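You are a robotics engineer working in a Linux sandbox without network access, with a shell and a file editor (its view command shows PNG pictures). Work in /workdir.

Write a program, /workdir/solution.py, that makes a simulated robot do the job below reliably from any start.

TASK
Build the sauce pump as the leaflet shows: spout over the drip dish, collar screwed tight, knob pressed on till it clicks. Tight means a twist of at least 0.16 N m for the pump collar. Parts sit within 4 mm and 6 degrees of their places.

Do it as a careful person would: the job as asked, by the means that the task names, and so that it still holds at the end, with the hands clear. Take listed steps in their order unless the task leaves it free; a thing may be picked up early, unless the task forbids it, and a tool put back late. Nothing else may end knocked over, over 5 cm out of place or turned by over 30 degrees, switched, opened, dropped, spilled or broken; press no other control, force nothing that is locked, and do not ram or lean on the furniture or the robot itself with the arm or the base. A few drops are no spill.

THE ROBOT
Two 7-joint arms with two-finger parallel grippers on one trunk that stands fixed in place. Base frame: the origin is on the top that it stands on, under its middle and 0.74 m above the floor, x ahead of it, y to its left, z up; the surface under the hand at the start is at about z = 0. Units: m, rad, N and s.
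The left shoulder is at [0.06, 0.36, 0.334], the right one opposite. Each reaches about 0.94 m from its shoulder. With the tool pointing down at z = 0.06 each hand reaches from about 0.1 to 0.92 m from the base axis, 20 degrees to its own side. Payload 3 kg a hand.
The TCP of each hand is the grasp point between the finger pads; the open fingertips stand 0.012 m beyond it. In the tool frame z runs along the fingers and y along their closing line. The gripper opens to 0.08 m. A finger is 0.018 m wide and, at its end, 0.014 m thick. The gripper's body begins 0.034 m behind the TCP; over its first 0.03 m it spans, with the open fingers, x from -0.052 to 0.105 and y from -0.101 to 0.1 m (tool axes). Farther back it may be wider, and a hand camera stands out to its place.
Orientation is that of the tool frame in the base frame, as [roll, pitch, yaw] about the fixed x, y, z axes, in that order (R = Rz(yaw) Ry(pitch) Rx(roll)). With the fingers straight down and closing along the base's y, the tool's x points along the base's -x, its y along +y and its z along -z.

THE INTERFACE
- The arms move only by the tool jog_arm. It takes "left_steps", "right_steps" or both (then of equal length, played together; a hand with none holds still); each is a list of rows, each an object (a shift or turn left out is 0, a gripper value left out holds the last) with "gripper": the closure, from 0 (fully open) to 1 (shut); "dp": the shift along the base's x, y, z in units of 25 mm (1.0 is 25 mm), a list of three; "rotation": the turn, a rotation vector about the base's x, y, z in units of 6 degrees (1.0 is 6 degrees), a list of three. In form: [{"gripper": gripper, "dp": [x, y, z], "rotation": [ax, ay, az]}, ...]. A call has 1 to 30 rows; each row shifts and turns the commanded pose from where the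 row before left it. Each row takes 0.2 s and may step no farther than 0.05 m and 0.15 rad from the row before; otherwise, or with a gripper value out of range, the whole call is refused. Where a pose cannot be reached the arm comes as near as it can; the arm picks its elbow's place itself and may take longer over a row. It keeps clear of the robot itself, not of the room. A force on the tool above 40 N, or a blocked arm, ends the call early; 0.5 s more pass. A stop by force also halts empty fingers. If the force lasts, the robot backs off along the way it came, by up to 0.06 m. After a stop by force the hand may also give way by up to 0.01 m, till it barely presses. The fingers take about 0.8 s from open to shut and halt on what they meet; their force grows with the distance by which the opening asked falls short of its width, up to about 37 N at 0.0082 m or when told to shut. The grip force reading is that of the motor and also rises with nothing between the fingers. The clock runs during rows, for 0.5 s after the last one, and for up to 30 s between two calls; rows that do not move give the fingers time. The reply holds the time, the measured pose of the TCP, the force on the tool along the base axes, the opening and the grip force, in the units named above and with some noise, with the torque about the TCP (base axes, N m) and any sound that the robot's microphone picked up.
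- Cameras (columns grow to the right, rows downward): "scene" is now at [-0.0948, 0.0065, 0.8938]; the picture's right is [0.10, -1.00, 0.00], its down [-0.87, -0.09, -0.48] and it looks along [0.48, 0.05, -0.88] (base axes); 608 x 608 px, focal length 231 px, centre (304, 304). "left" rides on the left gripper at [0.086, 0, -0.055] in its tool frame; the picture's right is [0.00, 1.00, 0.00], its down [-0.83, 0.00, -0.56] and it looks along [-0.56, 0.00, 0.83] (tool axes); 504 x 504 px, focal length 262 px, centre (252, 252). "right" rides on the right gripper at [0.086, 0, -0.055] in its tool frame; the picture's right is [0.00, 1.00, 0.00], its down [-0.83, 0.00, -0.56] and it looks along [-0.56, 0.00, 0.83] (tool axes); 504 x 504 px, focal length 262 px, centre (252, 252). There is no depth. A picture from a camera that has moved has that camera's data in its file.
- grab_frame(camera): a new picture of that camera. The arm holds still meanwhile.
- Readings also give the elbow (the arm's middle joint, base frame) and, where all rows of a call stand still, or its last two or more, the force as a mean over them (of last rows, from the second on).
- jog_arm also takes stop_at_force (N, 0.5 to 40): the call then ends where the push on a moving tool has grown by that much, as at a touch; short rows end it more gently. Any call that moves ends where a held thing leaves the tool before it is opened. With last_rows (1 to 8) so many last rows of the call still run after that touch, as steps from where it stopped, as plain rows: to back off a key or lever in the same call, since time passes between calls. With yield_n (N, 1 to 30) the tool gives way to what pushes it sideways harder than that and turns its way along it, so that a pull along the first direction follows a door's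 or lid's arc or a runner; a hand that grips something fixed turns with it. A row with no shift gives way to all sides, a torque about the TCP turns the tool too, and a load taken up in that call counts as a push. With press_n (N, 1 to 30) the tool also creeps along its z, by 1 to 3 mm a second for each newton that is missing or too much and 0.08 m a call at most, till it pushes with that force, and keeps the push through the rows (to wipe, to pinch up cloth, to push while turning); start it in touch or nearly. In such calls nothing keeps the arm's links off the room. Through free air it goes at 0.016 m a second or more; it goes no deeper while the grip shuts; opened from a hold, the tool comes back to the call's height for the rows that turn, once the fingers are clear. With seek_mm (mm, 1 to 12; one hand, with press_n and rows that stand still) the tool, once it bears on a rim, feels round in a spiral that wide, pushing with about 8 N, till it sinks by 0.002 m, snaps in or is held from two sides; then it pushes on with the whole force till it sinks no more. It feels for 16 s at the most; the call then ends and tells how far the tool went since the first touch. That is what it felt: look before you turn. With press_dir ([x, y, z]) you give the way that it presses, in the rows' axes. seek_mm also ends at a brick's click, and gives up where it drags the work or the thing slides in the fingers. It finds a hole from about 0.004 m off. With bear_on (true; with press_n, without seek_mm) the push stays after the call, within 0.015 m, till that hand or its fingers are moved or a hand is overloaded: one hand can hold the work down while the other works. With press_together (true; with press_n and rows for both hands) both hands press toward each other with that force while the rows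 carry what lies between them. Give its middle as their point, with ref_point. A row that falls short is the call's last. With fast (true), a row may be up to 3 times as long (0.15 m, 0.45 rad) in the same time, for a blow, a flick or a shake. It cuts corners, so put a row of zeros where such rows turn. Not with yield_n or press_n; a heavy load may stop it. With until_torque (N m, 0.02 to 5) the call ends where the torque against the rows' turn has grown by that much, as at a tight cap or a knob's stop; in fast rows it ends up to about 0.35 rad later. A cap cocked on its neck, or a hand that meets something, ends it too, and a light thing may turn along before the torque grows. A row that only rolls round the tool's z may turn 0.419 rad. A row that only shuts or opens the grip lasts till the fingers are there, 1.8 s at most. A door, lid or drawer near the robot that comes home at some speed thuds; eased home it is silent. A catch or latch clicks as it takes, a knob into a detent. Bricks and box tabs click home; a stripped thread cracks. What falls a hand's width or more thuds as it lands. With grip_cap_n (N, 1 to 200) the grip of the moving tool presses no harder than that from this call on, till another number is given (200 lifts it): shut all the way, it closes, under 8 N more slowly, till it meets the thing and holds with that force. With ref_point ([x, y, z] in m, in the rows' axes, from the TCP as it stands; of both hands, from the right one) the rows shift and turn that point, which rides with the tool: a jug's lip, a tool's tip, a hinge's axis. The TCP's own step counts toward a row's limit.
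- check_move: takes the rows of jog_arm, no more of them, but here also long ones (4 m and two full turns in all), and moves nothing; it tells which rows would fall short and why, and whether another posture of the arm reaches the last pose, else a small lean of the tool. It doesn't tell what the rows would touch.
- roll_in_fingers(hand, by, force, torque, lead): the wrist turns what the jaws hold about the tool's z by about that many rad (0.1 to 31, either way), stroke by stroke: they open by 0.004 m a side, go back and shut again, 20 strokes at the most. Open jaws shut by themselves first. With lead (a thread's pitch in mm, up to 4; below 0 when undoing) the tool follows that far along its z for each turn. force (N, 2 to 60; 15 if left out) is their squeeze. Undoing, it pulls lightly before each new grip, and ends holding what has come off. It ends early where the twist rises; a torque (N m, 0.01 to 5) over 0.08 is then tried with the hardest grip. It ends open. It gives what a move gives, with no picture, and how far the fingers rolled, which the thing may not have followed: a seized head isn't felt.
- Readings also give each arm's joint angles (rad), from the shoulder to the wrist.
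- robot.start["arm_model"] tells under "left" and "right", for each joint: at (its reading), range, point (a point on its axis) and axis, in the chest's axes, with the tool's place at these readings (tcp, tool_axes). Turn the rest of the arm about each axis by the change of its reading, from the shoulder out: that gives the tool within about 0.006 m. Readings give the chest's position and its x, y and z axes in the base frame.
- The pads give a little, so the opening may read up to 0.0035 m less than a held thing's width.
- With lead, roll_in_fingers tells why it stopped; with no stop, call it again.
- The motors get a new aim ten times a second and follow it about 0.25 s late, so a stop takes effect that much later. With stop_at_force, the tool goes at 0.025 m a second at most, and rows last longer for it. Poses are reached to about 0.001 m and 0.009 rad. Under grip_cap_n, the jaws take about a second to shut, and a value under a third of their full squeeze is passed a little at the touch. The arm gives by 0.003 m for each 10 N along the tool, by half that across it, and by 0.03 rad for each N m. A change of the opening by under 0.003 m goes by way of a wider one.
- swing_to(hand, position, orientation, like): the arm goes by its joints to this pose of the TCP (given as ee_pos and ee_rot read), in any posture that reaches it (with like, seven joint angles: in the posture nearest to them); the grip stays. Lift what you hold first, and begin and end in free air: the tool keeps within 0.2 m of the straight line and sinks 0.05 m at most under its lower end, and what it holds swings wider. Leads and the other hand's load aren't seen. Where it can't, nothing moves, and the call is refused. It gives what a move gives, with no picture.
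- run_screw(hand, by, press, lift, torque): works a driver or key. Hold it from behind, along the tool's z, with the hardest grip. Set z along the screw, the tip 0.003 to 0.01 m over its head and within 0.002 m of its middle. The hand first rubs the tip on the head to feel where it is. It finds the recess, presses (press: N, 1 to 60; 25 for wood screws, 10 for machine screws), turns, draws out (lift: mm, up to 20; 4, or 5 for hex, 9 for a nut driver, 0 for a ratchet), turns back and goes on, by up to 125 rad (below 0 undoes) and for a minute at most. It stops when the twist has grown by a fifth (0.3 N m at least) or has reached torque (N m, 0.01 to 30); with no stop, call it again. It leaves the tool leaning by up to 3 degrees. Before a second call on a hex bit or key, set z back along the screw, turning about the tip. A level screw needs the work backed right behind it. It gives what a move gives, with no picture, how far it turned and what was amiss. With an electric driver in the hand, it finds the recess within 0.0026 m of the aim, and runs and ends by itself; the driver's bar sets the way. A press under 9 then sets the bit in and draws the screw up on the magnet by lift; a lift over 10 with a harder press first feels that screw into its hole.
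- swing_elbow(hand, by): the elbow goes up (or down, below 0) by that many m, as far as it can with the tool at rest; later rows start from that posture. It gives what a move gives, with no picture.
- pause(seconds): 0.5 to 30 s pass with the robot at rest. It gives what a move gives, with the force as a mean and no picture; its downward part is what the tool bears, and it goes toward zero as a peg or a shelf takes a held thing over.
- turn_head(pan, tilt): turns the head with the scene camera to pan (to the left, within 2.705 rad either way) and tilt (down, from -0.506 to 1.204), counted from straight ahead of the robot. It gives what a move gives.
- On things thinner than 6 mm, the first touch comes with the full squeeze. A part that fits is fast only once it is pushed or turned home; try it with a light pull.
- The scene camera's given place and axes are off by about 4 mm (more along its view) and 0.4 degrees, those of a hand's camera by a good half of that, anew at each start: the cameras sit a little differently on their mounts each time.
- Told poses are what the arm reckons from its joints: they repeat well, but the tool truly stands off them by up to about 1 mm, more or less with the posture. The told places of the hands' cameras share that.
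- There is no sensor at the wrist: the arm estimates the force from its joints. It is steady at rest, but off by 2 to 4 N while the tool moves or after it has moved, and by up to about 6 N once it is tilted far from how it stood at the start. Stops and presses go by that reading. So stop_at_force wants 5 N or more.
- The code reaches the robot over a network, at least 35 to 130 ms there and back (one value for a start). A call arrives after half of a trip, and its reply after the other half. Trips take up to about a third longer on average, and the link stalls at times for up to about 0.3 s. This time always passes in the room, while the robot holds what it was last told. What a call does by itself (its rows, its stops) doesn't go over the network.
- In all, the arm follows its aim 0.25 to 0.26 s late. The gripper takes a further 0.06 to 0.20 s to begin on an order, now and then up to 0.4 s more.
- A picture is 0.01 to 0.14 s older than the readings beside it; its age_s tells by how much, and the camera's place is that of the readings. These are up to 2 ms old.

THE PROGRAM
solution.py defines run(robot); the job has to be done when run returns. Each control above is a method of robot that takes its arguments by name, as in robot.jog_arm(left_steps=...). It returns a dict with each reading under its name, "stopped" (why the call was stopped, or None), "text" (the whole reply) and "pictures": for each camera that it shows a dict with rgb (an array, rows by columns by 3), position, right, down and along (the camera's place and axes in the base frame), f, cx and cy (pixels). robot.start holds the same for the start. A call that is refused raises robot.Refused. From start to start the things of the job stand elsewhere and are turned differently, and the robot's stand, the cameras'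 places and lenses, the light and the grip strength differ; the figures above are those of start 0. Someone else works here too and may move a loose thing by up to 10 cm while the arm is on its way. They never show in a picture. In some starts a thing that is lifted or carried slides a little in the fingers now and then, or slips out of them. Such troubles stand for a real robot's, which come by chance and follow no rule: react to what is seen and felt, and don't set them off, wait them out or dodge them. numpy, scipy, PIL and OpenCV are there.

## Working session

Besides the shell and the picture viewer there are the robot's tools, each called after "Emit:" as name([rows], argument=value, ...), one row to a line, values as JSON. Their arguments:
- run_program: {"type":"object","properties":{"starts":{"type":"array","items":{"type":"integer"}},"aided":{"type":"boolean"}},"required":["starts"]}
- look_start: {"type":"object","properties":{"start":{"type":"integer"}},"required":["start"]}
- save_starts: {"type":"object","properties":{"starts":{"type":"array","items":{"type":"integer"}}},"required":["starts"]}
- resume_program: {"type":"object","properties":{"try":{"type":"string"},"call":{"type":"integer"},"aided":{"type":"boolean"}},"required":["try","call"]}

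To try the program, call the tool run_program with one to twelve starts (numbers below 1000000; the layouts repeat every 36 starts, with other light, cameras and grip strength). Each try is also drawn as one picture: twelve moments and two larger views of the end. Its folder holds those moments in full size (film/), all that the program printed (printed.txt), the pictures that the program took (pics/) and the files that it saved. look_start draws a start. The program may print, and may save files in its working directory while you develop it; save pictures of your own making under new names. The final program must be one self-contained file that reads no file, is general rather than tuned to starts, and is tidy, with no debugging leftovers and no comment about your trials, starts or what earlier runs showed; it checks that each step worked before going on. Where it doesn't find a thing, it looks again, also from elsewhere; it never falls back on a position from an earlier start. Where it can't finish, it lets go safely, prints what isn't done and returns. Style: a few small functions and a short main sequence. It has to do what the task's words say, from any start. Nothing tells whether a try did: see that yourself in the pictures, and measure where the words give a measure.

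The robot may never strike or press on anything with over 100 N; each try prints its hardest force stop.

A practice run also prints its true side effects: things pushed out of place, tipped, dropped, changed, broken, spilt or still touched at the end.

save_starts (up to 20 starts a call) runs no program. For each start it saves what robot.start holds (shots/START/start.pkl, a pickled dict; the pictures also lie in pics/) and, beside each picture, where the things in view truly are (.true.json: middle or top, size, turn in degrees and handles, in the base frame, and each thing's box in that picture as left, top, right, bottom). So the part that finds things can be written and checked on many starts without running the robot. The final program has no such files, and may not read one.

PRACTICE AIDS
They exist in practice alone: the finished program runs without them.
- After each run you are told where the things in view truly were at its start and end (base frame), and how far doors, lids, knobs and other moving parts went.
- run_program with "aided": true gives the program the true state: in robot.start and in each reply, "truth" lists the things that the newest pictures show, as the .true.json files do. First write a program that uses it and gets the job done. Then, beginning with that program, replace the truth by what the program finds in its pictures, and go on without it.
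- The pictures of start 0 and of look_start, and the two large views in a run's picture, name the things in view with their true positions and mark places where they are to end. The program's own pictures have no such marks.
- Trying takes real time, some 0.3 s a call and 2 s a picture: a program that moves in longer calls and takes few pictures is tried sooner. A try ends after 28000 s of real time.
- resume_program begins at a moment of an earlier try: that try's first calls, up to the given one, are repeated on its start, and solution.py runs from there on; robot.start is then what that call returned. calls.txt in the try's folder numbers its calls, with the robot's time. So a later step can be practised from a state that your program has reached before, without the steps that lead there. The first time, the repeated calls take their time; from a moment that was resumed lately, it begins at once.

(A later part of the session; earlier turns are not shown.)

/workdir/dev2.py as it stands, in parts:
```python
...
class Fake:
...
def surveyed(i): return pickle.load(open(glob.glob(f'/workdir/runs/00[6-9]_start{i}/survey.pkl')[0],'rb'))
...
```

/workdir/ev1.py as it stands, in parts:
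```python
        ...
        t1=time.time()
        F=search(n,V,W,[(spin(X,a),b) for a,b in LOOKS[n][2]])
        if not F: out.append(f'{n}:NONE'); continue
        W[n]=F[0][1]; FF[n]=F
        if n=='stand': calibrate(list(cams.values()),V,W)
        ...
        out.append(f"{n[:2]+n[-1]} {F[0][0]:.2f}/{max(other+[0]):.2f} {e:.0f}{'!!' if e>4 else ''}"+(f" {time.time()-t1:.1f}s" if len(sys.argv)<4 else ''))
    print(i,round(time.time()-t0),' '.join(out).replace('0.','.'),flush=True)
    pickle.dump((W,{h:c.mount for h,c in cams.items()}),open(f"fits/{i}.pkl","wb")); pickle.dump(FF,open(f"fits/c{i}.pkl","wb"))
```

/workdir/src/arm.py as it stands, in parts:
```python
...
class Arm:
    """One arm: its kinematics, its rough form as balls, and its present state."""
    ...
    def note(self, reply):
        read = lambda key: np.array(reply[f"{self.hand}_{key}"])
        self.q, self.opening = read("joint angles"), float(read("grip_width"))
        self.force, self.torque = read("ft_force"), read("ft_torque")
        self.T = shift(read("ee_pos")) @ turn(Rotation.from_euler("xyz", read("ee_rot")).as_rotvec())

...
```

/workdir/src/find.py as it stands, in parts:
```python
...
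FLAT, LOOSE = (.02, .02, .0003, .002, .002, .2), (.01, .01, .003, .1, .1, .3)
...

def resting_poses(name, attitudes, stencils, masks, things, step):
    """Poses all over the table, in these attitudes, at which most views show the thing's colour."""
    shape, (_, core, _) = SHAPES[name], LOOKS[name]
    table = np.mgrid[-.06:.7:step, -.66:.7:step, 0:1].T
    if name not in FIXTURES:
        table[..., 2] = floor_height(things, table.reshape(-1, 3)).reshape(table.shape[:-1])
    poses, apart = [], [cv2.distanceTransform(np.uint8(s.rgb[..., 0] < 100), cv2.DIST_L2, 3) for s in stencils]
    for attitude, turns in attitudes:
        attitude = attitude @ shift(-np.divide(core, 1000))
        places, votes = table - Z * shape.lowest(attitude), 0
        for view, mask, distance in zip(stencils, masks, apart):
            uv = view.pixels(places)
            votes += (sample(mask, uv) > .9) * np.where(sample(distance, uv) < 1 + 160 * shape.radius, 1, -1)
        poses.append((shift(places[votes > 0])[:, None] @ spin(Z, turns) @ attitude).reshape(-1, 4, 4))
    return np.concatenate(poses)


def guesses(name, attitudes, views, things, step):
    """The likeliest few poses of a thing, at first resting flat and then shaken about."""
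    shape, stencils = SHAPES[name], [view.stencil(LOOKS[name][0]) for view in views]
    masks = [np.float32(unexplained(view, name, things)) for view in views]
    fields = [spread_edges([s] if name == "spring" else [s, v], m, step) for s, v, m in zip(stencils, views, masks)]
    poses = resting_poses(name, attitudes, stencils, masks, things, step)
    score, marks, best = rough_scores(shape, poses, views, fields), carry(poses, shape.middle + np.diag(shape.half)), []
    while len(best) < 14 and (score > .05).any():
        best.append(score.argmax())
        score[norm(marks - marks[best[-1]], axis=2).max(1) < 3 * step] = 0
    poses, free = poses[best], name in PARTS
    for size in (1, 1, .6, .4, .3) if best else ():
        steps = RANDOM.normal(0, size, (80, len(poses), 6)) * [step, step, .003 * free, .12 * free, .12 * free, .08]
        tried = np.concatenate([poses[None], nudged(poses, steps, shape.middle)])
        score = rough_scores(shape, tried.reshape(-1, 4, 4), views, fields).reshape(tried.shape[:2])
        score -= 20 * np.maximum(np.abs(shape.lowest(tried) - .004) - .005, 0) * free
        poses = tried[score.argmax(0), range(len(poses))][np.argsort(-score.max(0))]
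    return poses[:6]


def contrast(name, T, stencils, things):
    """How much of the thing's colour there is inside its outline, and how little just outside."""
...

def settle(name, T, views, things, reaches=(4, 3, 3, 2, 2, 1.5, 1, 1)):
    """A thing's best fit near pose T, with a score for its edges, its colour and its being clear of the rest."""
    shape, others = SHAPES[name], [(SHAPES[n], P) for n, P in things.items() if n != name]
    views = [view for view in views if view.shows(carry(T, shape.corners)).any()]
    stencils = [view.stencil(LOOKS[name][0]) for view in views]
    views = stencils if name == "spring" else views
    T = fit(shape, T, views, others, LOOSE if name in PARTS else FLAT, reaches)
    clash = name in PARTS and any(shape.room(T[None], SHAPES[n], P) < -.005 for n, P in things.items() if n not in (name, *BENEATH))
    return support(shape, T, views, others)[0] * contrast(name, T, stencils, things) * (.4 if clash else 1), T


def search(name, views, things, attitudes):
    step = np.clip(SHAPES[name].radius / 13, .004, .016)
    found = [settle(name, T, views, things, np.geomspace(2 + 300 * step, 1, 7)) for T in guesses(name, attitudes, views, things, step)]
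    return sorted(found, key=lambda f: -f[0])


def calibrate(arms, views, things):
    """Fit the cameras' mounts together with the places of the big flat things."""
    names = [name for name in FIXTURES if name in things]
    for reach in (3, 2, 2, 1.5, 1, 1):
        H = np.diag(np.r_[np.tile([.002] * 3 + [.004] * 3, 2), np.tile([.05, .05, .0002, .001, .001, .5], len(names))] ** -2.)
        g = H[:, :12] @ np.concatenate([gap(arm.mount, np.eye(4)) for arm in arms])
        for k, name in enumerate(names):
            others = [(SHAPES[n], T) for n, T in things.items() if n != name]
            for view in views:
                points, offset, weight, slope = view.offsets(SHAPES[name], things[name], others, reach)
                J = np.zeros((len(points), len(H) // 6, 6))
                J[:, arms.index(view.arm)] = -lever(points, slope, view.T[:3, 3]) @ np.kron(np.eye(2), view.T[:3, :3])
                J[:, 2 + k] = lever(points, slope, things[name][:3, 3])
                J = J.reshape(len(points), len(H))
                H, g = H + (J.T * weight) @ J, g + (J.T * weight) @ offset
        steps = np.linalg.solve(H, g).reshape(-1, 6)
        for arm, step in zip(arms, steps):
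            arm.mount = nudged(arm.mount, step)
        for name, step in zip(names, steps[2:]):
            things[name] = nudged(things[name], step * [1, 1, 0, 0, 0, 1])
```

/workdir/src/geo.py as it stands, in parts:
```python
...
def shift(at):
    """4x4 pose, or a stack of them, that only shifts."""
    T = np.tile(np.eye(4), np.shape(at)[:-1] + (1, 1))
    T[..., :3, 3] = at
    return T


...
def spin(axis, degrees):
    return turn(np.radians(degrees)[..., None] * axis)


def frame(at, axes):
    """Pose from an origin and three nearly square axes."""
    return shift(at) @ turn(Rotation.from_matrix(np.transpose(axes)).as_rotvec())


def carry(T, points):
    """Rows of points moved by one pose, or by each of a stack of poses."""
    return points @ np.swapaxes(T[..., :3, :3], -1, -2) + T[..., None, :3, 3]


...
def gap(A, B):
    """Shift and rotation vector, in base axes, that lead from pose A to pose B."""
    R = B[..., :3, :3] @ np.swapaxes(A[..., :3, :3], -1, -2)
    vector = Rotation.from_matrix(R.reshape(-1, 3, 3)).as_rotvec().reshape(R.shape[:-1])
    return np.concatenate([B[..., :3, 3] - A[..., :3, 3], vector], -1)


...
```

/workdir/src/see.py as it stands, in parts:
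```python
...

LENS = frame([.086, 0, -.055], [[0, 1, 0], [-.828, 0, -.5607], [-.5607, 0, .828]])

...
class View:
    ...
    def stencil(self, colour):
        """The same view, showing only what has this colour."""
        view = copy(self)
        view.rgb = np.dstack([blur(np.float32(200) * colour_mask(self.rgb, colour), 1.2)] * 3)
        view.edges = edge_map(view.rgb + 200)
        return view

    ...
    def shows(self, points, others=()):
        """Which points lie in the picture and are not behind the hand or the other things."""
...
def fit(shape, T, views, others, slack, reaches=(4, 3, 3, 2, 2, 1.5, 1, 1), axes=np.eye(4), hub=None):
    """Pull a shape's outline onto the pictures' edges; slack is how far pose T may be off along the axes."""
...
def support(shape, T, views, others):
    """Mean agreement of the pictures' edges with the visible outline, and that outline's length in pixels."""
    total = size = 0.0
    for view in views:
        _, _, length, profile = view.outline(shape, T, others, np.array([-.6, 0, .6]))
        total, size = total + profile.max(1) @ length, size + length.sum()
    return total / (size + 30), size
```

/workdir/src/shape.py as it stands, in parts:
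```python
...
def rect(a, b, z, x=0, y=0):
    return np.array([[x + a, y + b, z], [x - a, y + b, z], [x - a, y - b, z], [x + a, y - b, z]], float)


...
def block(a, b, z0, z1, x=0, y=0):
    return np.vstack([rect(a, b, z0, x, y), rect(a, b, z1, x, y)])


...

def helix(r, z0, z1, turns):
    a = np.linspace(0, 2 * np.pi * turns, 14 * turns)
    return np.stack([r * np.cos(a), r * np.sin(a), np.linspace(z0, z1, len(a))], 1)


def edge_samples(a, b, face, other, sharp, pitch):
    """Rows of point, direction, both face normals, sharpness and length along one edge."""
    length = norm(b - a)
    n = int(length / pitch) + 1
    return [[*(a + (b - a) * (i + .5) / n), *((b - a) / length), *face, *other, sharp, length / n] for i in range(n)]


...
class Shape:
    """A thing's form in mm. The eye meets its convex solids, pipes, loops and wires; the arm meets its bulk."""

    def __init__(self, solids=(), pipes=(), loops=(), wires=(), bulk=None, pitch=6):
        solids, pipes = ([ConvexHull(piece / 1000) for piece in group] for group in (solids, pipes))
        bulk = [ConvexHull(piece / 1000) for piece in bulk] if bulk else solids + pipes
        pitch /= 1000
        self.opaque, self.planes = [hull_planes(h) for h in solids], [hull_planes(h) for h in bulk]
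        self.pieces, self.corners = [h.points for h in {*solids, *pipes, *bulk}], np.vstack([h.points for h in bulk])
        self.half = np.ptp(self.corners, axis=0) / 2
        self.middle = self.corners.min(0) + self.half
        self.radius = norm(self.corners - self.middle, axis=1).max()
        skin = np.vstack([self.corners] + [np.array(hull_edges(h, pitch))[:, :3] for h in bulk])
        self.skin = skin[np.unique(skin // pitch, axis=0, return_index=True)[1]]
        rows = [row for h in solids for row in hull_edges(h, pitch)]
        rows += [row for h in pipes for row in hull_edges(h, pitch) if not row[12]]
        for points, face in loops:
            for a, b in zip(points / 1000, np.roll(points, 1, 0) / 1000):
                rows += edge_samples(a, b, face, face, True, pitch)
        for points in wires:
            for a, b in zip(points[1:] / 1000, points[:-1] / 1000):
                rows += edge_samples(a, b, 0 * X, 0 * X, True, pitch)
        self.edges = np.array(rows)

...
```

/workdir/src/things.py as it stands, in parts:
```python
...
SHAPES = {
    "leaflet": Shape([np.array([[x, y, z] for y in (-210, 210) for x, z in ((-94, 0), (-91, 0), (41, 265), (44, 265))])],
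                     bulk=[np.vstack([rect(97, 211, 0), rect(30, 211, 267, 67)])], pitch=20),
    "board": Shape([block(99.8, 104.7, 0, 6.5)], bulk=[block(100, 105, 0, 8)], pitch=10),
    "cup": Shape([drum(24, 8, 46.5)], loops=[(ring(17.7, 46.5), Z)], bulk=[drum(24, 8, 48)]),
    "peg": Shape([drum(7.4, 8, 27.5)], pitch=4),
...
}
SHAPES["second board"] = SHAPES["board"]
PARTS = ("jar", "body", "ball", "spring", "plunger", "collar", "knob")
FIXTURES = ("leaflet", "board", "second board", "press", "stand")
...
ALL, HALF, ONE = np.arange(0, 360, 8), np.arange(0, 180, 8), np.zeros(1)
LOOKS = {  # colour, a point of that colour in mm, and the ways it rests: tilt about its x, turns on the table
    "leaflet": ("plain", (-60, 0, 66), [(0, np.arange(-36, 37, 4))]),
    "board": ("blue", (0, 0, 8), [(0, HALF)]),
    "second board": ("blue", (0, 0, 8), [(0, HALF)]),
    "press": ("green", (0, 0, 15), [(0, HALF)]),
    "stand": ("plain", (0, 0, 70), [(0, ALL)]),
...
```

```bash
cd /workdir && for r in 015 016 017 018; do echo "== $r"; ls runs/${r}_start7 | head -20; done; tail -40 runs/016_start7/solution.py 2>/dev/null; cat e4.py | tail -30; cut -c1-220 runs/016_start7/printed.txt | tail -40; cut -c1-260 runs/018_start7/printed.txt | tail -26
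```

```text
== 015
calls.txt
film
film.png
log.pkl
pics
printed.txt
solution.py
== 016
calls.txt
film
film.png
log.pkl
pics
printed.txt
solution.py
== 017
calls.txt
film
film.png
log.pkl
pics
printed.txt
solution.py
== 018
calls.txt
film
film.png
log.pkl
pics
printed.txt
solution.py
        q2,c2=b.postures(a,path[ok],gripper(60)); j=c2.argmin(); tot=cost+c2[j]
        if best is None or tot<best[0]: best=(tot,a,G[k],q,path[ok][j],q2[j],load)
    b.things[name]=P
    return best
def pick(b,name,hover,seat,turns,lift=.06,force=200):
    tot,a,g,q,path,q2,load=choose(b,name,hover,seat,turns); print(name,a.hand,round(tot,2),g[0][:3,2],g[1])
    b.travel(b.other(a),PARK); b.grip(a,g[1]/1000); b.travel(a,q[-1]); shot(b,a,name+' pre',[name])
    st=b.glide(a,g[0],stop_at_force=12); say('at grasp',a,st)
    b.grip(a,0,force); say('shut',a); shot(b,a,name+' shut',[name])
    del b.things[name]; a.load=load
    b.glide(a,shift(Z*lift)@a.T); say('lifted',a)
    b.travel(a,q2[0]); say('hover',a,gap(a.T,path[0])); shot(b,a,name+' hover',[name]); print('    want',spot(a.T@load[1],SHAPES[name].middle))
    return a,g,path
def lower(b,a,T,f=8):
    st=b.glide(a,T,stop_at_force=f); say('down',a,st); print('    part z',(a.T@a.load[1])[2,3])
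def free(b,a,name,width,z=None):
    P=a.T@a.load[1]; b.grip(a,min(.08,width/1000+.01)); a.load=None; say('open',a,a.hand)
    b.glide(a,a.T@shift(-.07*Z)); tr=shot(b,a,name+' done',[name,'stand','body','jar'] if name=='body' else [name])
    if name in tr: P[2,3]=tr[name]['foot_top_z'][0]
    b.things[name]=P if z is None else b.things['stand']@shift(Z*z)
def begin(robot,done={}):
    if 'arm_model' not in robot.start: robot.start.update(pickle.loads(MODEL))
    b=Bench(robot); b.things={n:shift(p)@spin(Z,y) for n,(p,y) in W7.items()}
    for n,z in done.items(): b.things[n]=b.things['stand']@shift(Z*z)
    return b
def run(robot):
    b=begin(robot,dict(jar=.015,body=.027,ball=.03,spring=.035,plunger=.11,collar=.154))
    L,a=b.arms
    b.grip(a,.054)
    b.jog(a,[dict(rotation=[0,0,3.9])]*8); say('back',a,a.q)
    b.grip(a,0); say('shut',a)
    for i in range(9):
        r=b.jog(a,[dict(rotation=[0,0,-1.0])]*5,until_torque=.25); say('turn',a,(r['stopped'] or '')[:150]+str(round(a.q[6],3)))
        if i%2 or r['stopped']: shot(b,a,'roll',['collar','body','stand'])
        if r['stopped']: break
    print([l for l in r['text'].split('\n') if not l.startswith(('left','right','chest','head'))])
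    for i in range(3):
        r=b.jog(a,[dict(rotation=[0,0,-.5])]*6,until_torque=.25); say('again',a,(r['stopped'] or '')[:50]+str(round(a.q[6],3)))
        shot(b,a,'roll',['collar','body','stand'])
        print([l for l in r['text'].split('\n') if not l.startswith(('left','right','chest','head'))])
import pickle
def run(robot):
    s=robot.start
    ch={h:Chain(s['arm_model'][h],np.array(s['chest position'])) for h in HANDS}
    def swing(h,T):
        q,e=ch[h].solve(T[None],REST[None],REST); print(h,e,q.round(2))
        try: return robot.swing_to(hand=h,position=list(T[:3,3]),orientation=list(Rotation.from_matrix(T[:3,:3]).as_euler('xyz')),like=list(q[0]))
        except robot.Refused as x: print('refused',x)
    out=[]
    swing('right',pose([.38,-.12,.34])@DOWN)
    swing('left',viewpose([.38,.17,.40],-90,-56))
    def shot():
        r=robot.grab_frame(camera='left'); out.append((r['pictures']['left'],{k:v for k,v in r.items() if k!='pictures'}))
    shot()
    swing('right',pose([.38,-.12,.34])@spin(Z,90)@DOWN); shot()
    robot.jog_arm(right_steps=[dict(gripper=1)]); shot()
    swing('right',pose([.38,-.12,.34])@spin(Z,-90)@DOWN); shot()
    robot.jog_arm(right_steps=[dict(gripper=.5)]); shot()
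    r=robot.grab_frame(camera='right'); out.append((r['pictures']['right'],{k:v for k,v in r.items() if k!='pictures'}))
    pickle.dump(out,open('hand.pkl','wb'))
back right [0.3415 0.0866 0.1814] F [0.8 1.5 0.4] M [-0.24  0.17 -0.05] w 0.054 [ 0.311  0.208  0.693  2.293 -0.188  0.689 -2.161]
shut right [0.3414 0.0865 0.1812] F [ 0.2 -0.1  0.5] M [-0.16  0.11 -0.04] w 0.0448 
turn right [0.3414 0.0865 0.1811] F [ 1.6  1.1 -0.3] M [-0.22  0.24 -0.02] w 0.0448 stopped in row 3 (right hand): the torque grew by the amount asked; the commanded pose is now the measured one-1.936
    roll collar [0.342, 0.086, 0.163] -96.0 0 [0.154, 0.172]
    roll body [0.321, 0.086, 0.097] -89.0 0 [0.027, 0.167]
    roll stand [0.313, 0.085, 0.05] -88.0 0 [0.0, 0.1]
['t: 305.3', 'stopped in row 3 (right hand): the torque grew by the amount asked; the commanded pose is now the measured one']
again right [0.3413 0.0867 0.1811] F [-0.8  0.7 -0.1] M [-0.08  0.06 -0.04] w 0.0448 stopped in row 3 (right hand): the torque grew by -1.883
    roll collar [0.342, 0.086, 0.163] -99.0 0 [0.154, 0.172]
    roll body [0.321, 0.086, 0.097] -89.0 0 [0.027, 0.167]
    roll stand [0.313, 0.085, 0.05] -88.0 0 [0.0, 0.1]
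['t: 306.5', 'stopped in row 3 (right hand): the torque grew by the amount asked; the commanded pose is now the measured one']
again right [0.3414 0.0865 0.1811] F [ 0.1 -0.5  0.3] M [-0.01  0.01 -0.04] w 0.0448 stopped in row 3 (right hand): the torque grew by -1.805
    roll collar [0.342, 0.086, 0.163] -103.0 0 [0.154, 0.172]
    roll body [0.321, 0.086, 0.097] -90.0 0 [0.027, 0.167]
    roll stand [0.313, 0.085, 0.05] -88.0 0 [0.0, 0.1]
['t: 307.8', 'stopped in row 3 (right hand): the torque grew by the amount asked; the commanded pose is now the measured one']
again right [0.3416 0.0865 0.1811] F [-0.5 -1.2  0.5] M [0.09 0.07 0.05] w 0.0448 stopped in row 3 (right hand): the torque grew by -1.766
    roll collar [0.343, 0.086, 0.163] -104.0 0 [0.154, 0.172]
    roll body [0.322, 0.086, 0.097] -90.0 0 [0.027, 0.167]
    roll stand [0.313, 0.085, 0.05] -88.0 0 [0.0, 0.1]
['t: 308.9', 'stopped in row 3 (right hand): the torque grew by the amount asked; the commanded pose is now the measured one']
    want [0.3421 0.0871 0.2443]
down left [0.3429 0.086  0.2246] F [-0.6 -0.3  0.5] M [ 0.11 -0.17  0.11] w 0.0369 None
    part z 0.20218669032112563
    down knob [0.342, 0.087, 0.218] -88.0 0 [0.203, 0.232]
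    down plunger [0.342, 0.087, 0.162] 97.0 0 [0.11, 0.214]
push left [0.3432 0.0857 0.2236] F [-0.4 -0.8  1.8] M [ 0.08 -0.21  0.09] w 0.0369 ['heard: snap']
push left [0.3434 0.0855 0.2236] F [-1.1  0.   5.2] M [ 0.11 -0.15  0.08] w 0.0369 []
push left [0.3437 0.0858 0.2236] F [-1.6 -1.   6.8] M [ 0.15 -0.14  0.07] w 0.0369 []
push left [0.3441 0.0853 0.2234] F [-2.   1.2 12.4] M [ 0.05 -0.04  0.06] w 0.0369 []
push left [0.3439 0.0852 0.2234] F [-1.6  1.6 14.8] M [ 0.06 -0.04  0.07] w 0.0369 []
push left [0.3442 0.0847 0.2234] F [-2.1  1.9 19.9] M [ 0.1  -0.08  0.06] w 0.0369 []
push left [0.3446 0.0842 0.2234] F [-1.6  1.4 21.7] M [ 0.1  -0.09  0.03] w 0.0369 []
push left [0.3449 0.0841 0.2234] F [-2.9  1.7 27.6] M [ 0.12 -0.1  -0.02] w 0.0369 []
push left [0.3449 0.0838 0.2232] F [-2.9  1.9 29.9] M [ 0.16 -0.1  -0.03] w 0.0369 []
push left [0.3451 0.0836 0.2229] F [-4.1  0.9 32.3] M [ 0.14 -0.15 -0.04] w 0.0369 []
    pressed knob [0.344, 0.085, 0.216] -88.0 1 [0.202, 0.231]
    pressed plunger [0.344, 0.085, 0.162] 97.0 1 [0.11, 0.214]
dict_keys(['stopped', 'text', 't', 'left_ee_pos', 'left_ee_rot', 'left_ft_force', 'left_ft_torque', 'left_grip_width', 'left_grasp_force', 'left_joint angles', 'left_elbow', 'right_ee_pos', 'right_ee_rot', 'right_ft_force', 'right_ft_torque', 'right_grip_width
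pull left [0.3452 0.0841 0.2229] F [-2.7  0.  25.9] M [ 0.1  -0.13 -0.04] w 0.0369 []
pull left [0.3451 0.084  0.2229] F [-1.6 -0.1 21.8] M [ 0.14 -0.16 -0.04] w 0.0369 []
pull left [0.3448 0.0842 0.2229] F [-0.7 -1.  16.3] M [ 0.16 -0.18 -0.03] w 0.0369 []
pull left [0.3444 0.085  0.2227] F [ 0.5 -0.9 11.5] M [ 0.12 -0.13 -0.06] w 0.0369 []
pull left [0.3443 0.085  0.2228] F [ 0.6 -1.1  7. ] M [ 0.13 -0.17 -0.05] w 0.0369 []
pull left [0.3435 0.0855 0.2227] F [ 0.2 -2.2  1.4] M [ 0.22 -0.23 -0.05] w 0.0369 []
    pulled knob [0.343, 0.086, 0.217] -88.0 0 [0.202, 0.231]
    pulled plunger [0.343, 0.086, 0.162] 97.0 0 [0.11, 0.214]
```

```bash
cd /workdir && cat > t3.py <<'E'
exec(open('dev2.py').read())
for i in range(0,36,3):
    s=Fake(i).start; o=[]
    for h in('left','right'):
        a=Arm(h,s); p=s['pictures'][h]; told=frame(p['position'],[p[k] for k in('right','down','along')])
        o.append((a.T[:3,3].round(2),(gap(LENS,inv(a.T)@told)*1000).round(1),round(p['f'])))
    print(i,*o)
P=np.array([[Fake(i).start[h+'_ee_pos'] for h in('left','right')] for i in range(36)]); print(P.min(0),P.max(0))
E
python3 t3.py
```

```text
0 (array([0.6 , 0.24, 0.35]), array([-0.7,  0.9,  0.3,  0.1, -0.1,  1.2]), 262) (array([ 0.64, -0.22,  0.31]), array([-0.6, -0.7,  0.5, -0.4,  0. ,  0.2]), 262)
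3 (array([0.49, 0.19, 0.35]), array([-0.3,  1.4,  0.3,  1.1, -1.3,  0.1]), 262) (array([ 0.46, -0.29,  0.34]), array([-1.5, -0.2,  0.3,  1. , -1.2,  0.2]), 262)
6 (array([0.63, 0.28, 0.28]), array([-1.3, -0.5, -0. , -0.1, -1.7, -1.3]), 262) (array([ 0.5 , -0.16,  0.29]), array([ 0.3, -0.3,  0.2, -1.1, -2. , -0.3]), 262)
9 (array([0.59, 0.08, 0.3 ]), array([ 0.5,  0.4,  0.6, -0.1, -1.3, -1. ]), 262) (array([ 0.53, -0.4 ,  0.35]), array([-0.7,  0.6,  0.6, -0.8, -2.7,  0.8]), 262)
12 (array([0.49, 0.28, 0.29]), array([-0.2, -0.9,  0.2,  0.5, -1.7,  1.6]), 262) (array([ 0.57, -0.36,  0.28]), array([ 0.1,  0.4,  0.6,  0.6, -1.6,  0.5]), 262)
15 (array([0.49, 0.29, 0.34]), array([ 0.9, -0.1,  0. ,  0.3, -0.3, -0.3]), 262) (array([ 0.55, -0.06,  0.27]), array([-0.8,  1. ,  0.2,  1.1, -0.8,  0.6]), 262)
18 (array([0.6 , 0.25, 0.26]), array([-0.5, -1.4,  0.1,  0.3, -4. ,  0.2]), 262) (array([ 0.52, -0.34,  0.27]), array([ 0.8,  0.5,  0.4,  0.9, -3.1, -0.2]), 262)
21 (array([0.59, 0.05, 0.3 ]), array([ 0.6, -0. ,  0.4, -0.8, -1.3,  0.5]), 262) (array([ 0.52, -0.46,  0.28]), array([-0.5,  0.7,  0.5, -0.5, -1.7, -0.3]), 262)
24 (array([0.55, 0.09, 0.34]), array([-1.3, -0.7,  0.4, -0.6, -1.8, -0.6]), 262) (array([ 0.56, -0.42,  0.32]), array([ 0.4, -0.5,  0.7, -1.1, -2.8, -0.5]), 262)
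27 (array([0.47, 0.25, 0.33]), array([ 0.4,  0.6,  0.3, -0.1, -2.3, -0.4]), 262) (array([ 0.52, -0.21,  0.25]), array([-1. ,  0. ,  0.3, -0.9, -2.1, -1.2]), 262)
30 (array([0.49, 0.26, 0.31]), array([ 0.3,  0.6, -0. , -0.1, -2.7,  0.3]), 262) (array([ 0.57, -0.13,  0.31]), array([-0.9,  0. ,  0.5, -0.8, -3.1,  0.6]), 262)
33 (array([0.57, 0.13, 0.27]), array([ 0.2,  0.5,  0.3,  1.9, -1.9,  0.7]), 262) (array([ 0.51, -0.23,  0.36]), array([-1.1,  0.4,  0.5,  1.6, -1.5,  1.1]), 262)
[[ 0.4637  0.0202  0.2572]
 [ 0.3864 -0.4621  0.2543]] [[ 0.6754  0.4274  0.3548]
 [ 0.6432 -0.0432  0.3635]]
```

```bash
cd /workdir && cat > t3.py <<'E'
exec(open('dev2.py').read())
for i in (3,9):
    s=Fake(i).start; W,M=pickle.load(open(f'fits/{i}.pkl','rb'))
    for c,p,r in surveyed(i)[1:9]:
        if r and c+'_ee_pos' in r:
            a=Arm(c,s); a.note(r); told=frame(p['position'],[p[k] for k in('right','down','along')])
            print(i,c,(gap(LENS,inv(a.T)@told)*1000).round(1))
        else: print(i,c,r and list(r)[:5])
    for h in M: print('mount',h,(gap(LENS,LENS@M[h])*1000).round(1))
L=pickle.load(open('runs/012_start7/log.pkl','rb'))
for tag,h,p,tr,T,o in L:
    told=frame(p['position'],[p[k] for k in('right','down','along')]); print(tag,h,(gap(LENS,inv(T)@told)*1000).round(1))
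E
python3 t3.py
```

```text
3 left ['truth']
3 left ['truth']
3 left ['truth']
3 left ['truth']
3 right ['truth']
3 right ['truth']
3 right ['truth']
3 right ['truth']
mount left [ 2.5  0.4 -0.1  1.5  1.4 -3.9]
mount right [ 1.8 -3.7 -0.4  0.5  1.8  1.3]
9 left ['truth']
9 left ['truth']
9 left ['truth']
9 left ['truth']
9 right ['truth']
9 right ['truth']
9 right ['truth']
9 right ['truth']
mount left [-2.9 -3.2 -1.1  0.1 -0.5 -5.3]
mount right [-0.1  0.2  0.5 -1.5 -1.3 -1.2]
jar pre left [ 0.5  0.7  1.2  1.  -3.2  0.7]
jar shut left [ 0.1  0.7  0.5  0.6 -1.9  0.7]
jar hover left [-0.1  0.8  0.5  1.7 -2.1  0.8]
jar done left [-0.1  0.8  0.4  0.5 -1.6  0.9]
body pre right [-0.3 -1.   0.5 -0.1 -0.9  0.7]
body shut right [-0.5 -0.9  0.6  0.7 -0.2  0.5]
body hover right [-1.1 -0.6  0.5  2.   0.7 -0.6]
body done right [-0.5 -1.   0.6  0.5 -0.2 -0. ]
ball pre right [-0.7  0.2  0.7  0.8 -3.1  0.9]
ball shut right [-1.   0.5  0.2  1.4 -2.7  0.5]
ball hover right [-0.5 -0.6  0.4  2.1 -0.2  1.9]
ball done right [-0.7 -0.6  0.3  1.2 -1.3  0.9]
spring pre right [-1.  -0.2  0.2  1.8 -2.2  0.2]
spring shut right [-1.1 -0.2  0.2  1.5 -2.4 -0.1]
spring hover right [-1.1 -0.6  0.   0.2 -2.1  1.4]
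spring done right [-0.7 -0.5  0.2  0.4 -1.6  0.8]
plunger pre left [-0.4 -1.   0.6 -1.7 -2.   0.6]
plunger shut left [-0.4 -1.2  0.4 -0.7 -1.7  0.5]
plunger hover left [-0.9 -0.8  0.8  0.2 -1.7  1.4]
plunger done left [-0.8 -0.7  0.8 -0.1 -2.1  1.1]
```

```bash
cd /workdir && cat > t3.py <<'E'
exec(open('dev2.py').read())
for f in ('012','014','016'):
  L=pickle.load(open(f'runs/{f}_start7/log.pkl','rb'))
  for tag,h,p,tr,T,o in L[:20:1 if f=='012' else 2]:
    told=frame(p['position'],[p[k] for k in('right','down','along')]); print(tag,h,'base',(gap(T@LENS,told)*1000).round(1),'x-axis',T[:3,0].round(1),T[:3,3].round(2),p.get('age_s'))
print(p.keys(),p['position'],p['right'])
E
python3 t3.py
```

```text
jar pre left base [-1.   0.7 -0.8 -1.3 -3.2 -0.1] x-axis [-0.9  0.   0.5] [0.45 0.39 0.17] 0.036
jar shut left base [-0.3  0.7 -0.4 -1.  -1.9 -0.3] x-axis [-0.9  0.   0.5] [0.41 0.39 0.11] 0.034
jar hover left base [-0.2  0.8 -0.5 -1.8 -2.1  0.2] x-axis [-0.9 -0.   0.5] [0.34 0.09 0.23] 0.044
jar done left base [-0.2  0.8 -0.4 -0.8 -1.6 -0.6] x-axis [-0.9 -0.   0.5] [0.38 0.09 0.18] 0.016
body pre right base [ 1.   0.3 -0.5  0.9  0.1 -0.7] x-axis [-0. -1.  0.] [0.33 0.24 0.21] 0.023
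body shut right base [ 0.9  0.5 -0.6  0.2 -0.7 -0.5] x-axis [-0. -1.  0.] [0.33 0.24 0.14] 0.028
body hover right base [ 0.5  1.1 -0.5 -0.6 -2.1  0.6] x-axis [ 0. -1. -0.] [0.34 0.09 0.28] 0.026
body done right base [ 0.9  0.5 -0.6  0.2 -0.4  0. ] x-axis [ 0. -1.  0.] [0.34 0.09 0.23] 0.024
ball pre right base [ 0.5 -0.1 -0.9 -2.7 -1.9 -0.7] x-axis [-0.8  0.6  0.3] [ 0.41 -0.04  0.08] 0.047
ball shut right base [ 1.1 -0.1 -0.5 -2.8 -1.3 -0.1] x-axis [-0.8  0.6  0.3] [ 0.4  -0.03  0.02] 0.049
ball hover right base [ 0.7  0.1 -0.6 -1.  -2.3 -1.3] x-axis [-0.5 -0.9  0.3] [0.34 0.09 0.21] 0.033
ball done right base [ 0.9  0.3 -0.5  0.5 -1.8 -0.6] x-axis [-0.4 -0.9  0.3] [0.35 0.1  0.26] 0.046
spring pre right base [ 0.9  0.2 -0.4 -0.6 -2.8  0.3] x-axis [-0.9 -0.4  0.3] [ 0.43 -0.12  0.14] 0.031
spring shut right base [ 1.   0.3 -0.4 -0.2 -2.8  0.5] x-axis [-0.9 -0.4  0.3] [ 0.41 -0.13  0.08] 0.019
spring hover right base [ 1.2  0.4 -0.3  1.1 -1.8 -1.3] x-axis [-0.7 -0.7  0.3] [0.34 0.09 0.25] 0.049
spring done right base [ 0.8  0.1 -0.4  0.8 -1.5 -0.7] x-axis [-0.7 -0.7  0.3] [0.36 0.1  0.25] 0.017
plunger pre left base [-1.   0.6 -0.3 -2.5  1.   0.3] x-axis [ 0.8  0.4 -0.5] [ 0.21 -0.26  0.14] 0.033
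plunger shut left base [-1.   0.8 -0.1 -1.6  1.2 -0.1] x-axis [ 0.8  0.4 -0.5] [ 0.18 -0.27  0.08] 0.036
plunger hover left base [-1.   1.1 -0.3 -0.1  1.8 -1.3] x-axis [ 0.8 -0.2 -0.5] [0.34 0.09 0.27] 0.043
plunger done left base [-0.9  0.9 -0.3 -0.2  2.2 -0.9] x-axis [ 0.8 -0.2 -0.5] [0.38 0.08 0.25] 0.038
down left base [-0.4  0.6 -0.3 -2.8 -2.  -0.6] x-axis [-0.5  0.7  0.5] [0.34 0.09 0.18] 0.026
side right base [ 0.8 -0.3 -0.5 -1.9 -3.1 -0.7] x-axis [-0.6  0.3  0.7] [0.39 0.06 0.22] 0.035
roll right base [ 0.4  0.2 -0.4 -1.8  0.4 -0.6] x-axis [ 1.  -0.1 -0. ] [0.34 0.09 0.18] 0.043
roll right base [ 0.2  0.2 -0.6 -1.5  0.5 -0.9] x-axis [ 1.  -0.2 -0. ] [0.34 0.09 0.18] 0.028
dict_keys(['position', 'right', 'down', 'along', 'f', 'cx', 'cy', 'age_s', 'rgb']) [0.4259 0.0679 0.2349] [-0.2084 -0.9779 -0.014 ]
```

```bash
cd /workdir
python3 - <<'E'
s=open('src/see.py').read()
s=s.replace("LENS = frame([.086, 0, -.055], [[0, 1, 0], [-.828, 0, -.5607], [-.5607, 0, .828]])","LENS = shift([.0857, 0, -.0546]) @ spin(Y, -34) @ spin(Z, 90)")
open('src/see.py','w').write(s)

s=open('src/shape.py').read()
a=s.index('def helix'); b=s.index('def edge_samples'); s=s[:a]+s[b:]
s=s.replace("""        for points in wires:
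            for a, b in zip(points[1:] / 1000, points[:-1] / 1000):
                rows += edge_samples(a, b, 0 * X, 0 * X, True, pitch)
""","").replace("loops=(), wires=(), ","loops=(), ").replace("solids, pipes, loops and wires;","solids, pipes and loops;")
open('src/shape.py','w').write(s)

s=open('src/things.py').read()
a=s.index('LOOKS = {')
s=s[:a]+'''LOOKS = {  # colour, a point of that colour in mm, least score, and the ways it rests: tilt about its x, turns on the table
    "leaflet": ("plain", (-60, 0, 66), .4, [(0, np.arange(-36, 37, 4))]),
    "board": ("blue", (0, 0, 8), .3, [(0, HALF)]),
    "second board": ("blue", (0, 0, 8), .3, [(0, HALF)]),
    "press": ("green", (0, 0, 15), .3, [(0, HALF)]),
    "stand": ("plain", (0, 0, 70), .4, [(0, ALL)]),
    "jar": ("plain", (0, 0, 60), .36, [(0, HALF), (91, ALL)]),
    "body": ("plain", (0, 0, 100), .33, [(0, ALL), (83, ALL), (-83, ALL)]),
    "cup": ("blue", (0, 22, 46), .4, [(0, ONE)]),
    "knob": ("green", (0, 0, 18), .3, [(0, ONE), (180, ONE), (62, ALL[::3]), (90, ALL[::3])]),
    "collar": ("plain", (0, 0, 9), .36, [(0, ONE), (180, ONE), (90, ALL[::2])]),
    "plunger": ("plain", (0, 0, 8), .26, [(0, ONE), (96, ALL), (25, ALL[::3]), (55, ALL[::2])]),
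    "spring": ("striped", (0, 0, 37), .17, [(0, ONE), (90, HALF), (25, ALL[::3]), (55, ALL[::2])]),
    "ball": ("plain", (0, 0, 8), .09, [(0, ONE)]),
    "peg": ("blue", (0, 0, 27), .42, [(0, ONE)]),
}
'''
s=s.replace('''SHAPES["second board"] = SHAPES["board"]''','''SHAPES["second board"] = SHAPES["board"]
SHAPES["unseen"] = Shape([block(350, 700, 0, 150, 400), np.vstack([rect(160, 450, 0, 540), rect(110, 450, 275, 590)])], pitch=50)''')
open('src/things.py','w').write(s)

s=open('src/find.py').read()
s=s.replace("shape, (_, core, _) = SHAPES[name], LOOKS[name]","shape, (_, core, _, attitudes) = SHAPES[name], LOOKS[name]")
s=s.replace("def resting_poses(name, attitudes, stencils,","def resting_poses(name, stencils,").replace("in these attitudes, at","in the ways it rests, at")
s=s.replace("for attitude, turns in attitudes:\n        attitude = attitude @ shift","for tilt, turns in attitudes:\n        attitude = spin(X, tilt) @ shift")
s=s.replace("def guesses(name, attitudes, views","def guesses(name, views").replace("resting_poses(name, attitudes, stencils","resting_poses(name, stencils")
a=s.index('def settle'); b=s.index('def calibrate')
s=s[:a]+'''def settle(name, T, views, things, reaches=(4, 3, 3, 2, 2, 1.5, 1, 1)):
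    """A thing's best fit near pose T, with a score for its edges and its colour."""
    shape, others = SHAPES[name], [(SHAPES[n], P) for n, P in things.items() if n != name]
    views = [view for view in views if view.shows(carry(T, shape.corners)).any()]
    stencils = [view.stencil(LOOKS[name][0]) for view in views]
    views = stencils if name == "spring" else views
    T = fit(shape, T, views, others, LOOSE if name in PARTS else FLAT, reaches)
    return support(shape, T, views, others)[0] * contrast(name, T, stencils, things), T


def search(name, views, things):
    """Scores and poses of the places where the thing may be; what many views show comes first."""
    shape, step = SHAPES[name], np.clip(SHAPES[name].radius / 13, .004, .016)
    found = [settle(name, T, views, things, np.geomspace(2 + 300 * step, 1, 7)) for T in guesses(name, views, things, step)]
    witnesses = lambda T: sum(view.shows(carry(T, shape.corners)).mean() for view in views)
    return sorted(found, key=lambda f: -f[0] * witnesses(f[1]) ** (.5 * (name == "ball")))


'''+s[b:]
open('src/find.py','w').write(s)
s=open('ev1.py').read()
s=s.replace("search(n,V,W,[(spin(X,a),b) for a,b in LOOKS[n][2]])","search(n,V,W)").replace("W[n]=F[0][1]; FF[n]=F","W[n]=F[0][1]; FF[n]=F")
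s=s.replace("    print(i,round(time","        if F[0][0]<LOOKS[n][2]: del W[n]; out[-1]+=' '+n+':NONE'\n    print(i,round(time")
open('ev1.py','w').write(s)
E
python3 -c "
exec(open('dev2.py').read()); print(LENS)"; (bash evall.sh > ev_all.txt 2>&1 &)
```

```text
[[ 0.     -0.829  -0.5592  0.0857]
 [ 1.      0.      0.      0.    ]
 [ 0.     -0.5592  0.829  -0.0546]
 [ 0.      0.      0.      1.    ]]
```

```bash
cd /workdir && while pgrep -f ev1.py >/dev/null; do sleep 3; done; sleep 3; cat ev_all.txt
```

```text
5 cup .23/.16 18!! cup:NONE
7 spg .52/.00 5!!
9 spg .49/.00 4!!
11 sed .42/.00 5!!
12 bal .22/.22 213!!
15 let .71/.12 8!! bal .25/.26 4!!
18 cup .17/.12 47!! cup:NONE
20 cup .38/.19 32!! cup:NONE
22 cup .14/.11 34!! cup:NONE
25 cup .24/.14 380!! cup:NONE
26 spg .40/.00 5!!
28 bal .31/.27 4!!
29 spg .46/.21 4!!
31 spg .41/.00 7!!
33 prs .59/.00 4!!
34 knb .36/.00 7!!
35 bal .29/.22 983!!
let true [0.63 0.65 0.66 0.7 ] 0.8 false [0.48 0.48 0.58 0.61] margin [0.15 0.3  0.32] err 2.0
bod true [0.52 0.53 0.6  0.62] 0.69 false [0.   0.49 0.57 0.62] margin [0.03 0.09 0.2 ] err 1.4
sed true [0.4  0.41 0.41 0.42] 0.47 false [0. 0. 0. 0.] margin [0.4  0.41 0.41] err 1.5
prs true [0.44 0.52 0.52 0.54] 0.66 false [0. 0. 0. 0.] margin [0.44 0.52 0.52] err 1.7
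std true [0.51 0.57 0.58 0.6 ] 0.695 false [0.53 0.54 0.54 0.55] margin [0.18 0.19 0.19] err 1.4
jar true [0.46 0.57 0.61 0.61] 0.71 false [0.28 0.31 0.32 0.33] margin [0.22 0.34 0.35] err 1.6
boy true [0.5  0.5  0.5  0.51] 0.57 false [0.59 0.6  0.6  0.62] margin [0.05 0.08 0.08] err 1.8
cup true [0.61 0.61 0.64 0.65] 0.79 false [0.23 0.23 0.24 0.46] margin [0.39 0.4  0.41] err 0.5
knb true [0.58 0.6  0.63 0.64] 0.71 false [0. 0. 0. 0.] margin [0.58 0.6  0.63] err 1.4
cor true [0.66 0.7  0.7  0.7 ] 0.755 false [0.19 0.24 0.24 0.4 ] margin [0.3  0.46 0.5 ] err 1.3
plr true [0.39 0.41 0.42 0.43] 0.505 false [0.  0.  0.  0.2] margin [0.31 0.39 0.41] err 1.3
spg true [0.22 0.32 0.37 0.37] 0.48 false [0.2  0.34 0.39 0.41] margin [0.04 0.12 0.22] err 2.6
bal true [0.09 0.15 0.18 0.19] 0.24 false [0.22 0.23 0.24 0.26] margin [-0.05 -0.01 -0.01] err 2.0
peg true [0.51 0.51 0.51 0.53] 0.575 false [0.32 0.33 0.35 0.39] margin [0.12 0.21 0.22] err 0.5
24.5
```

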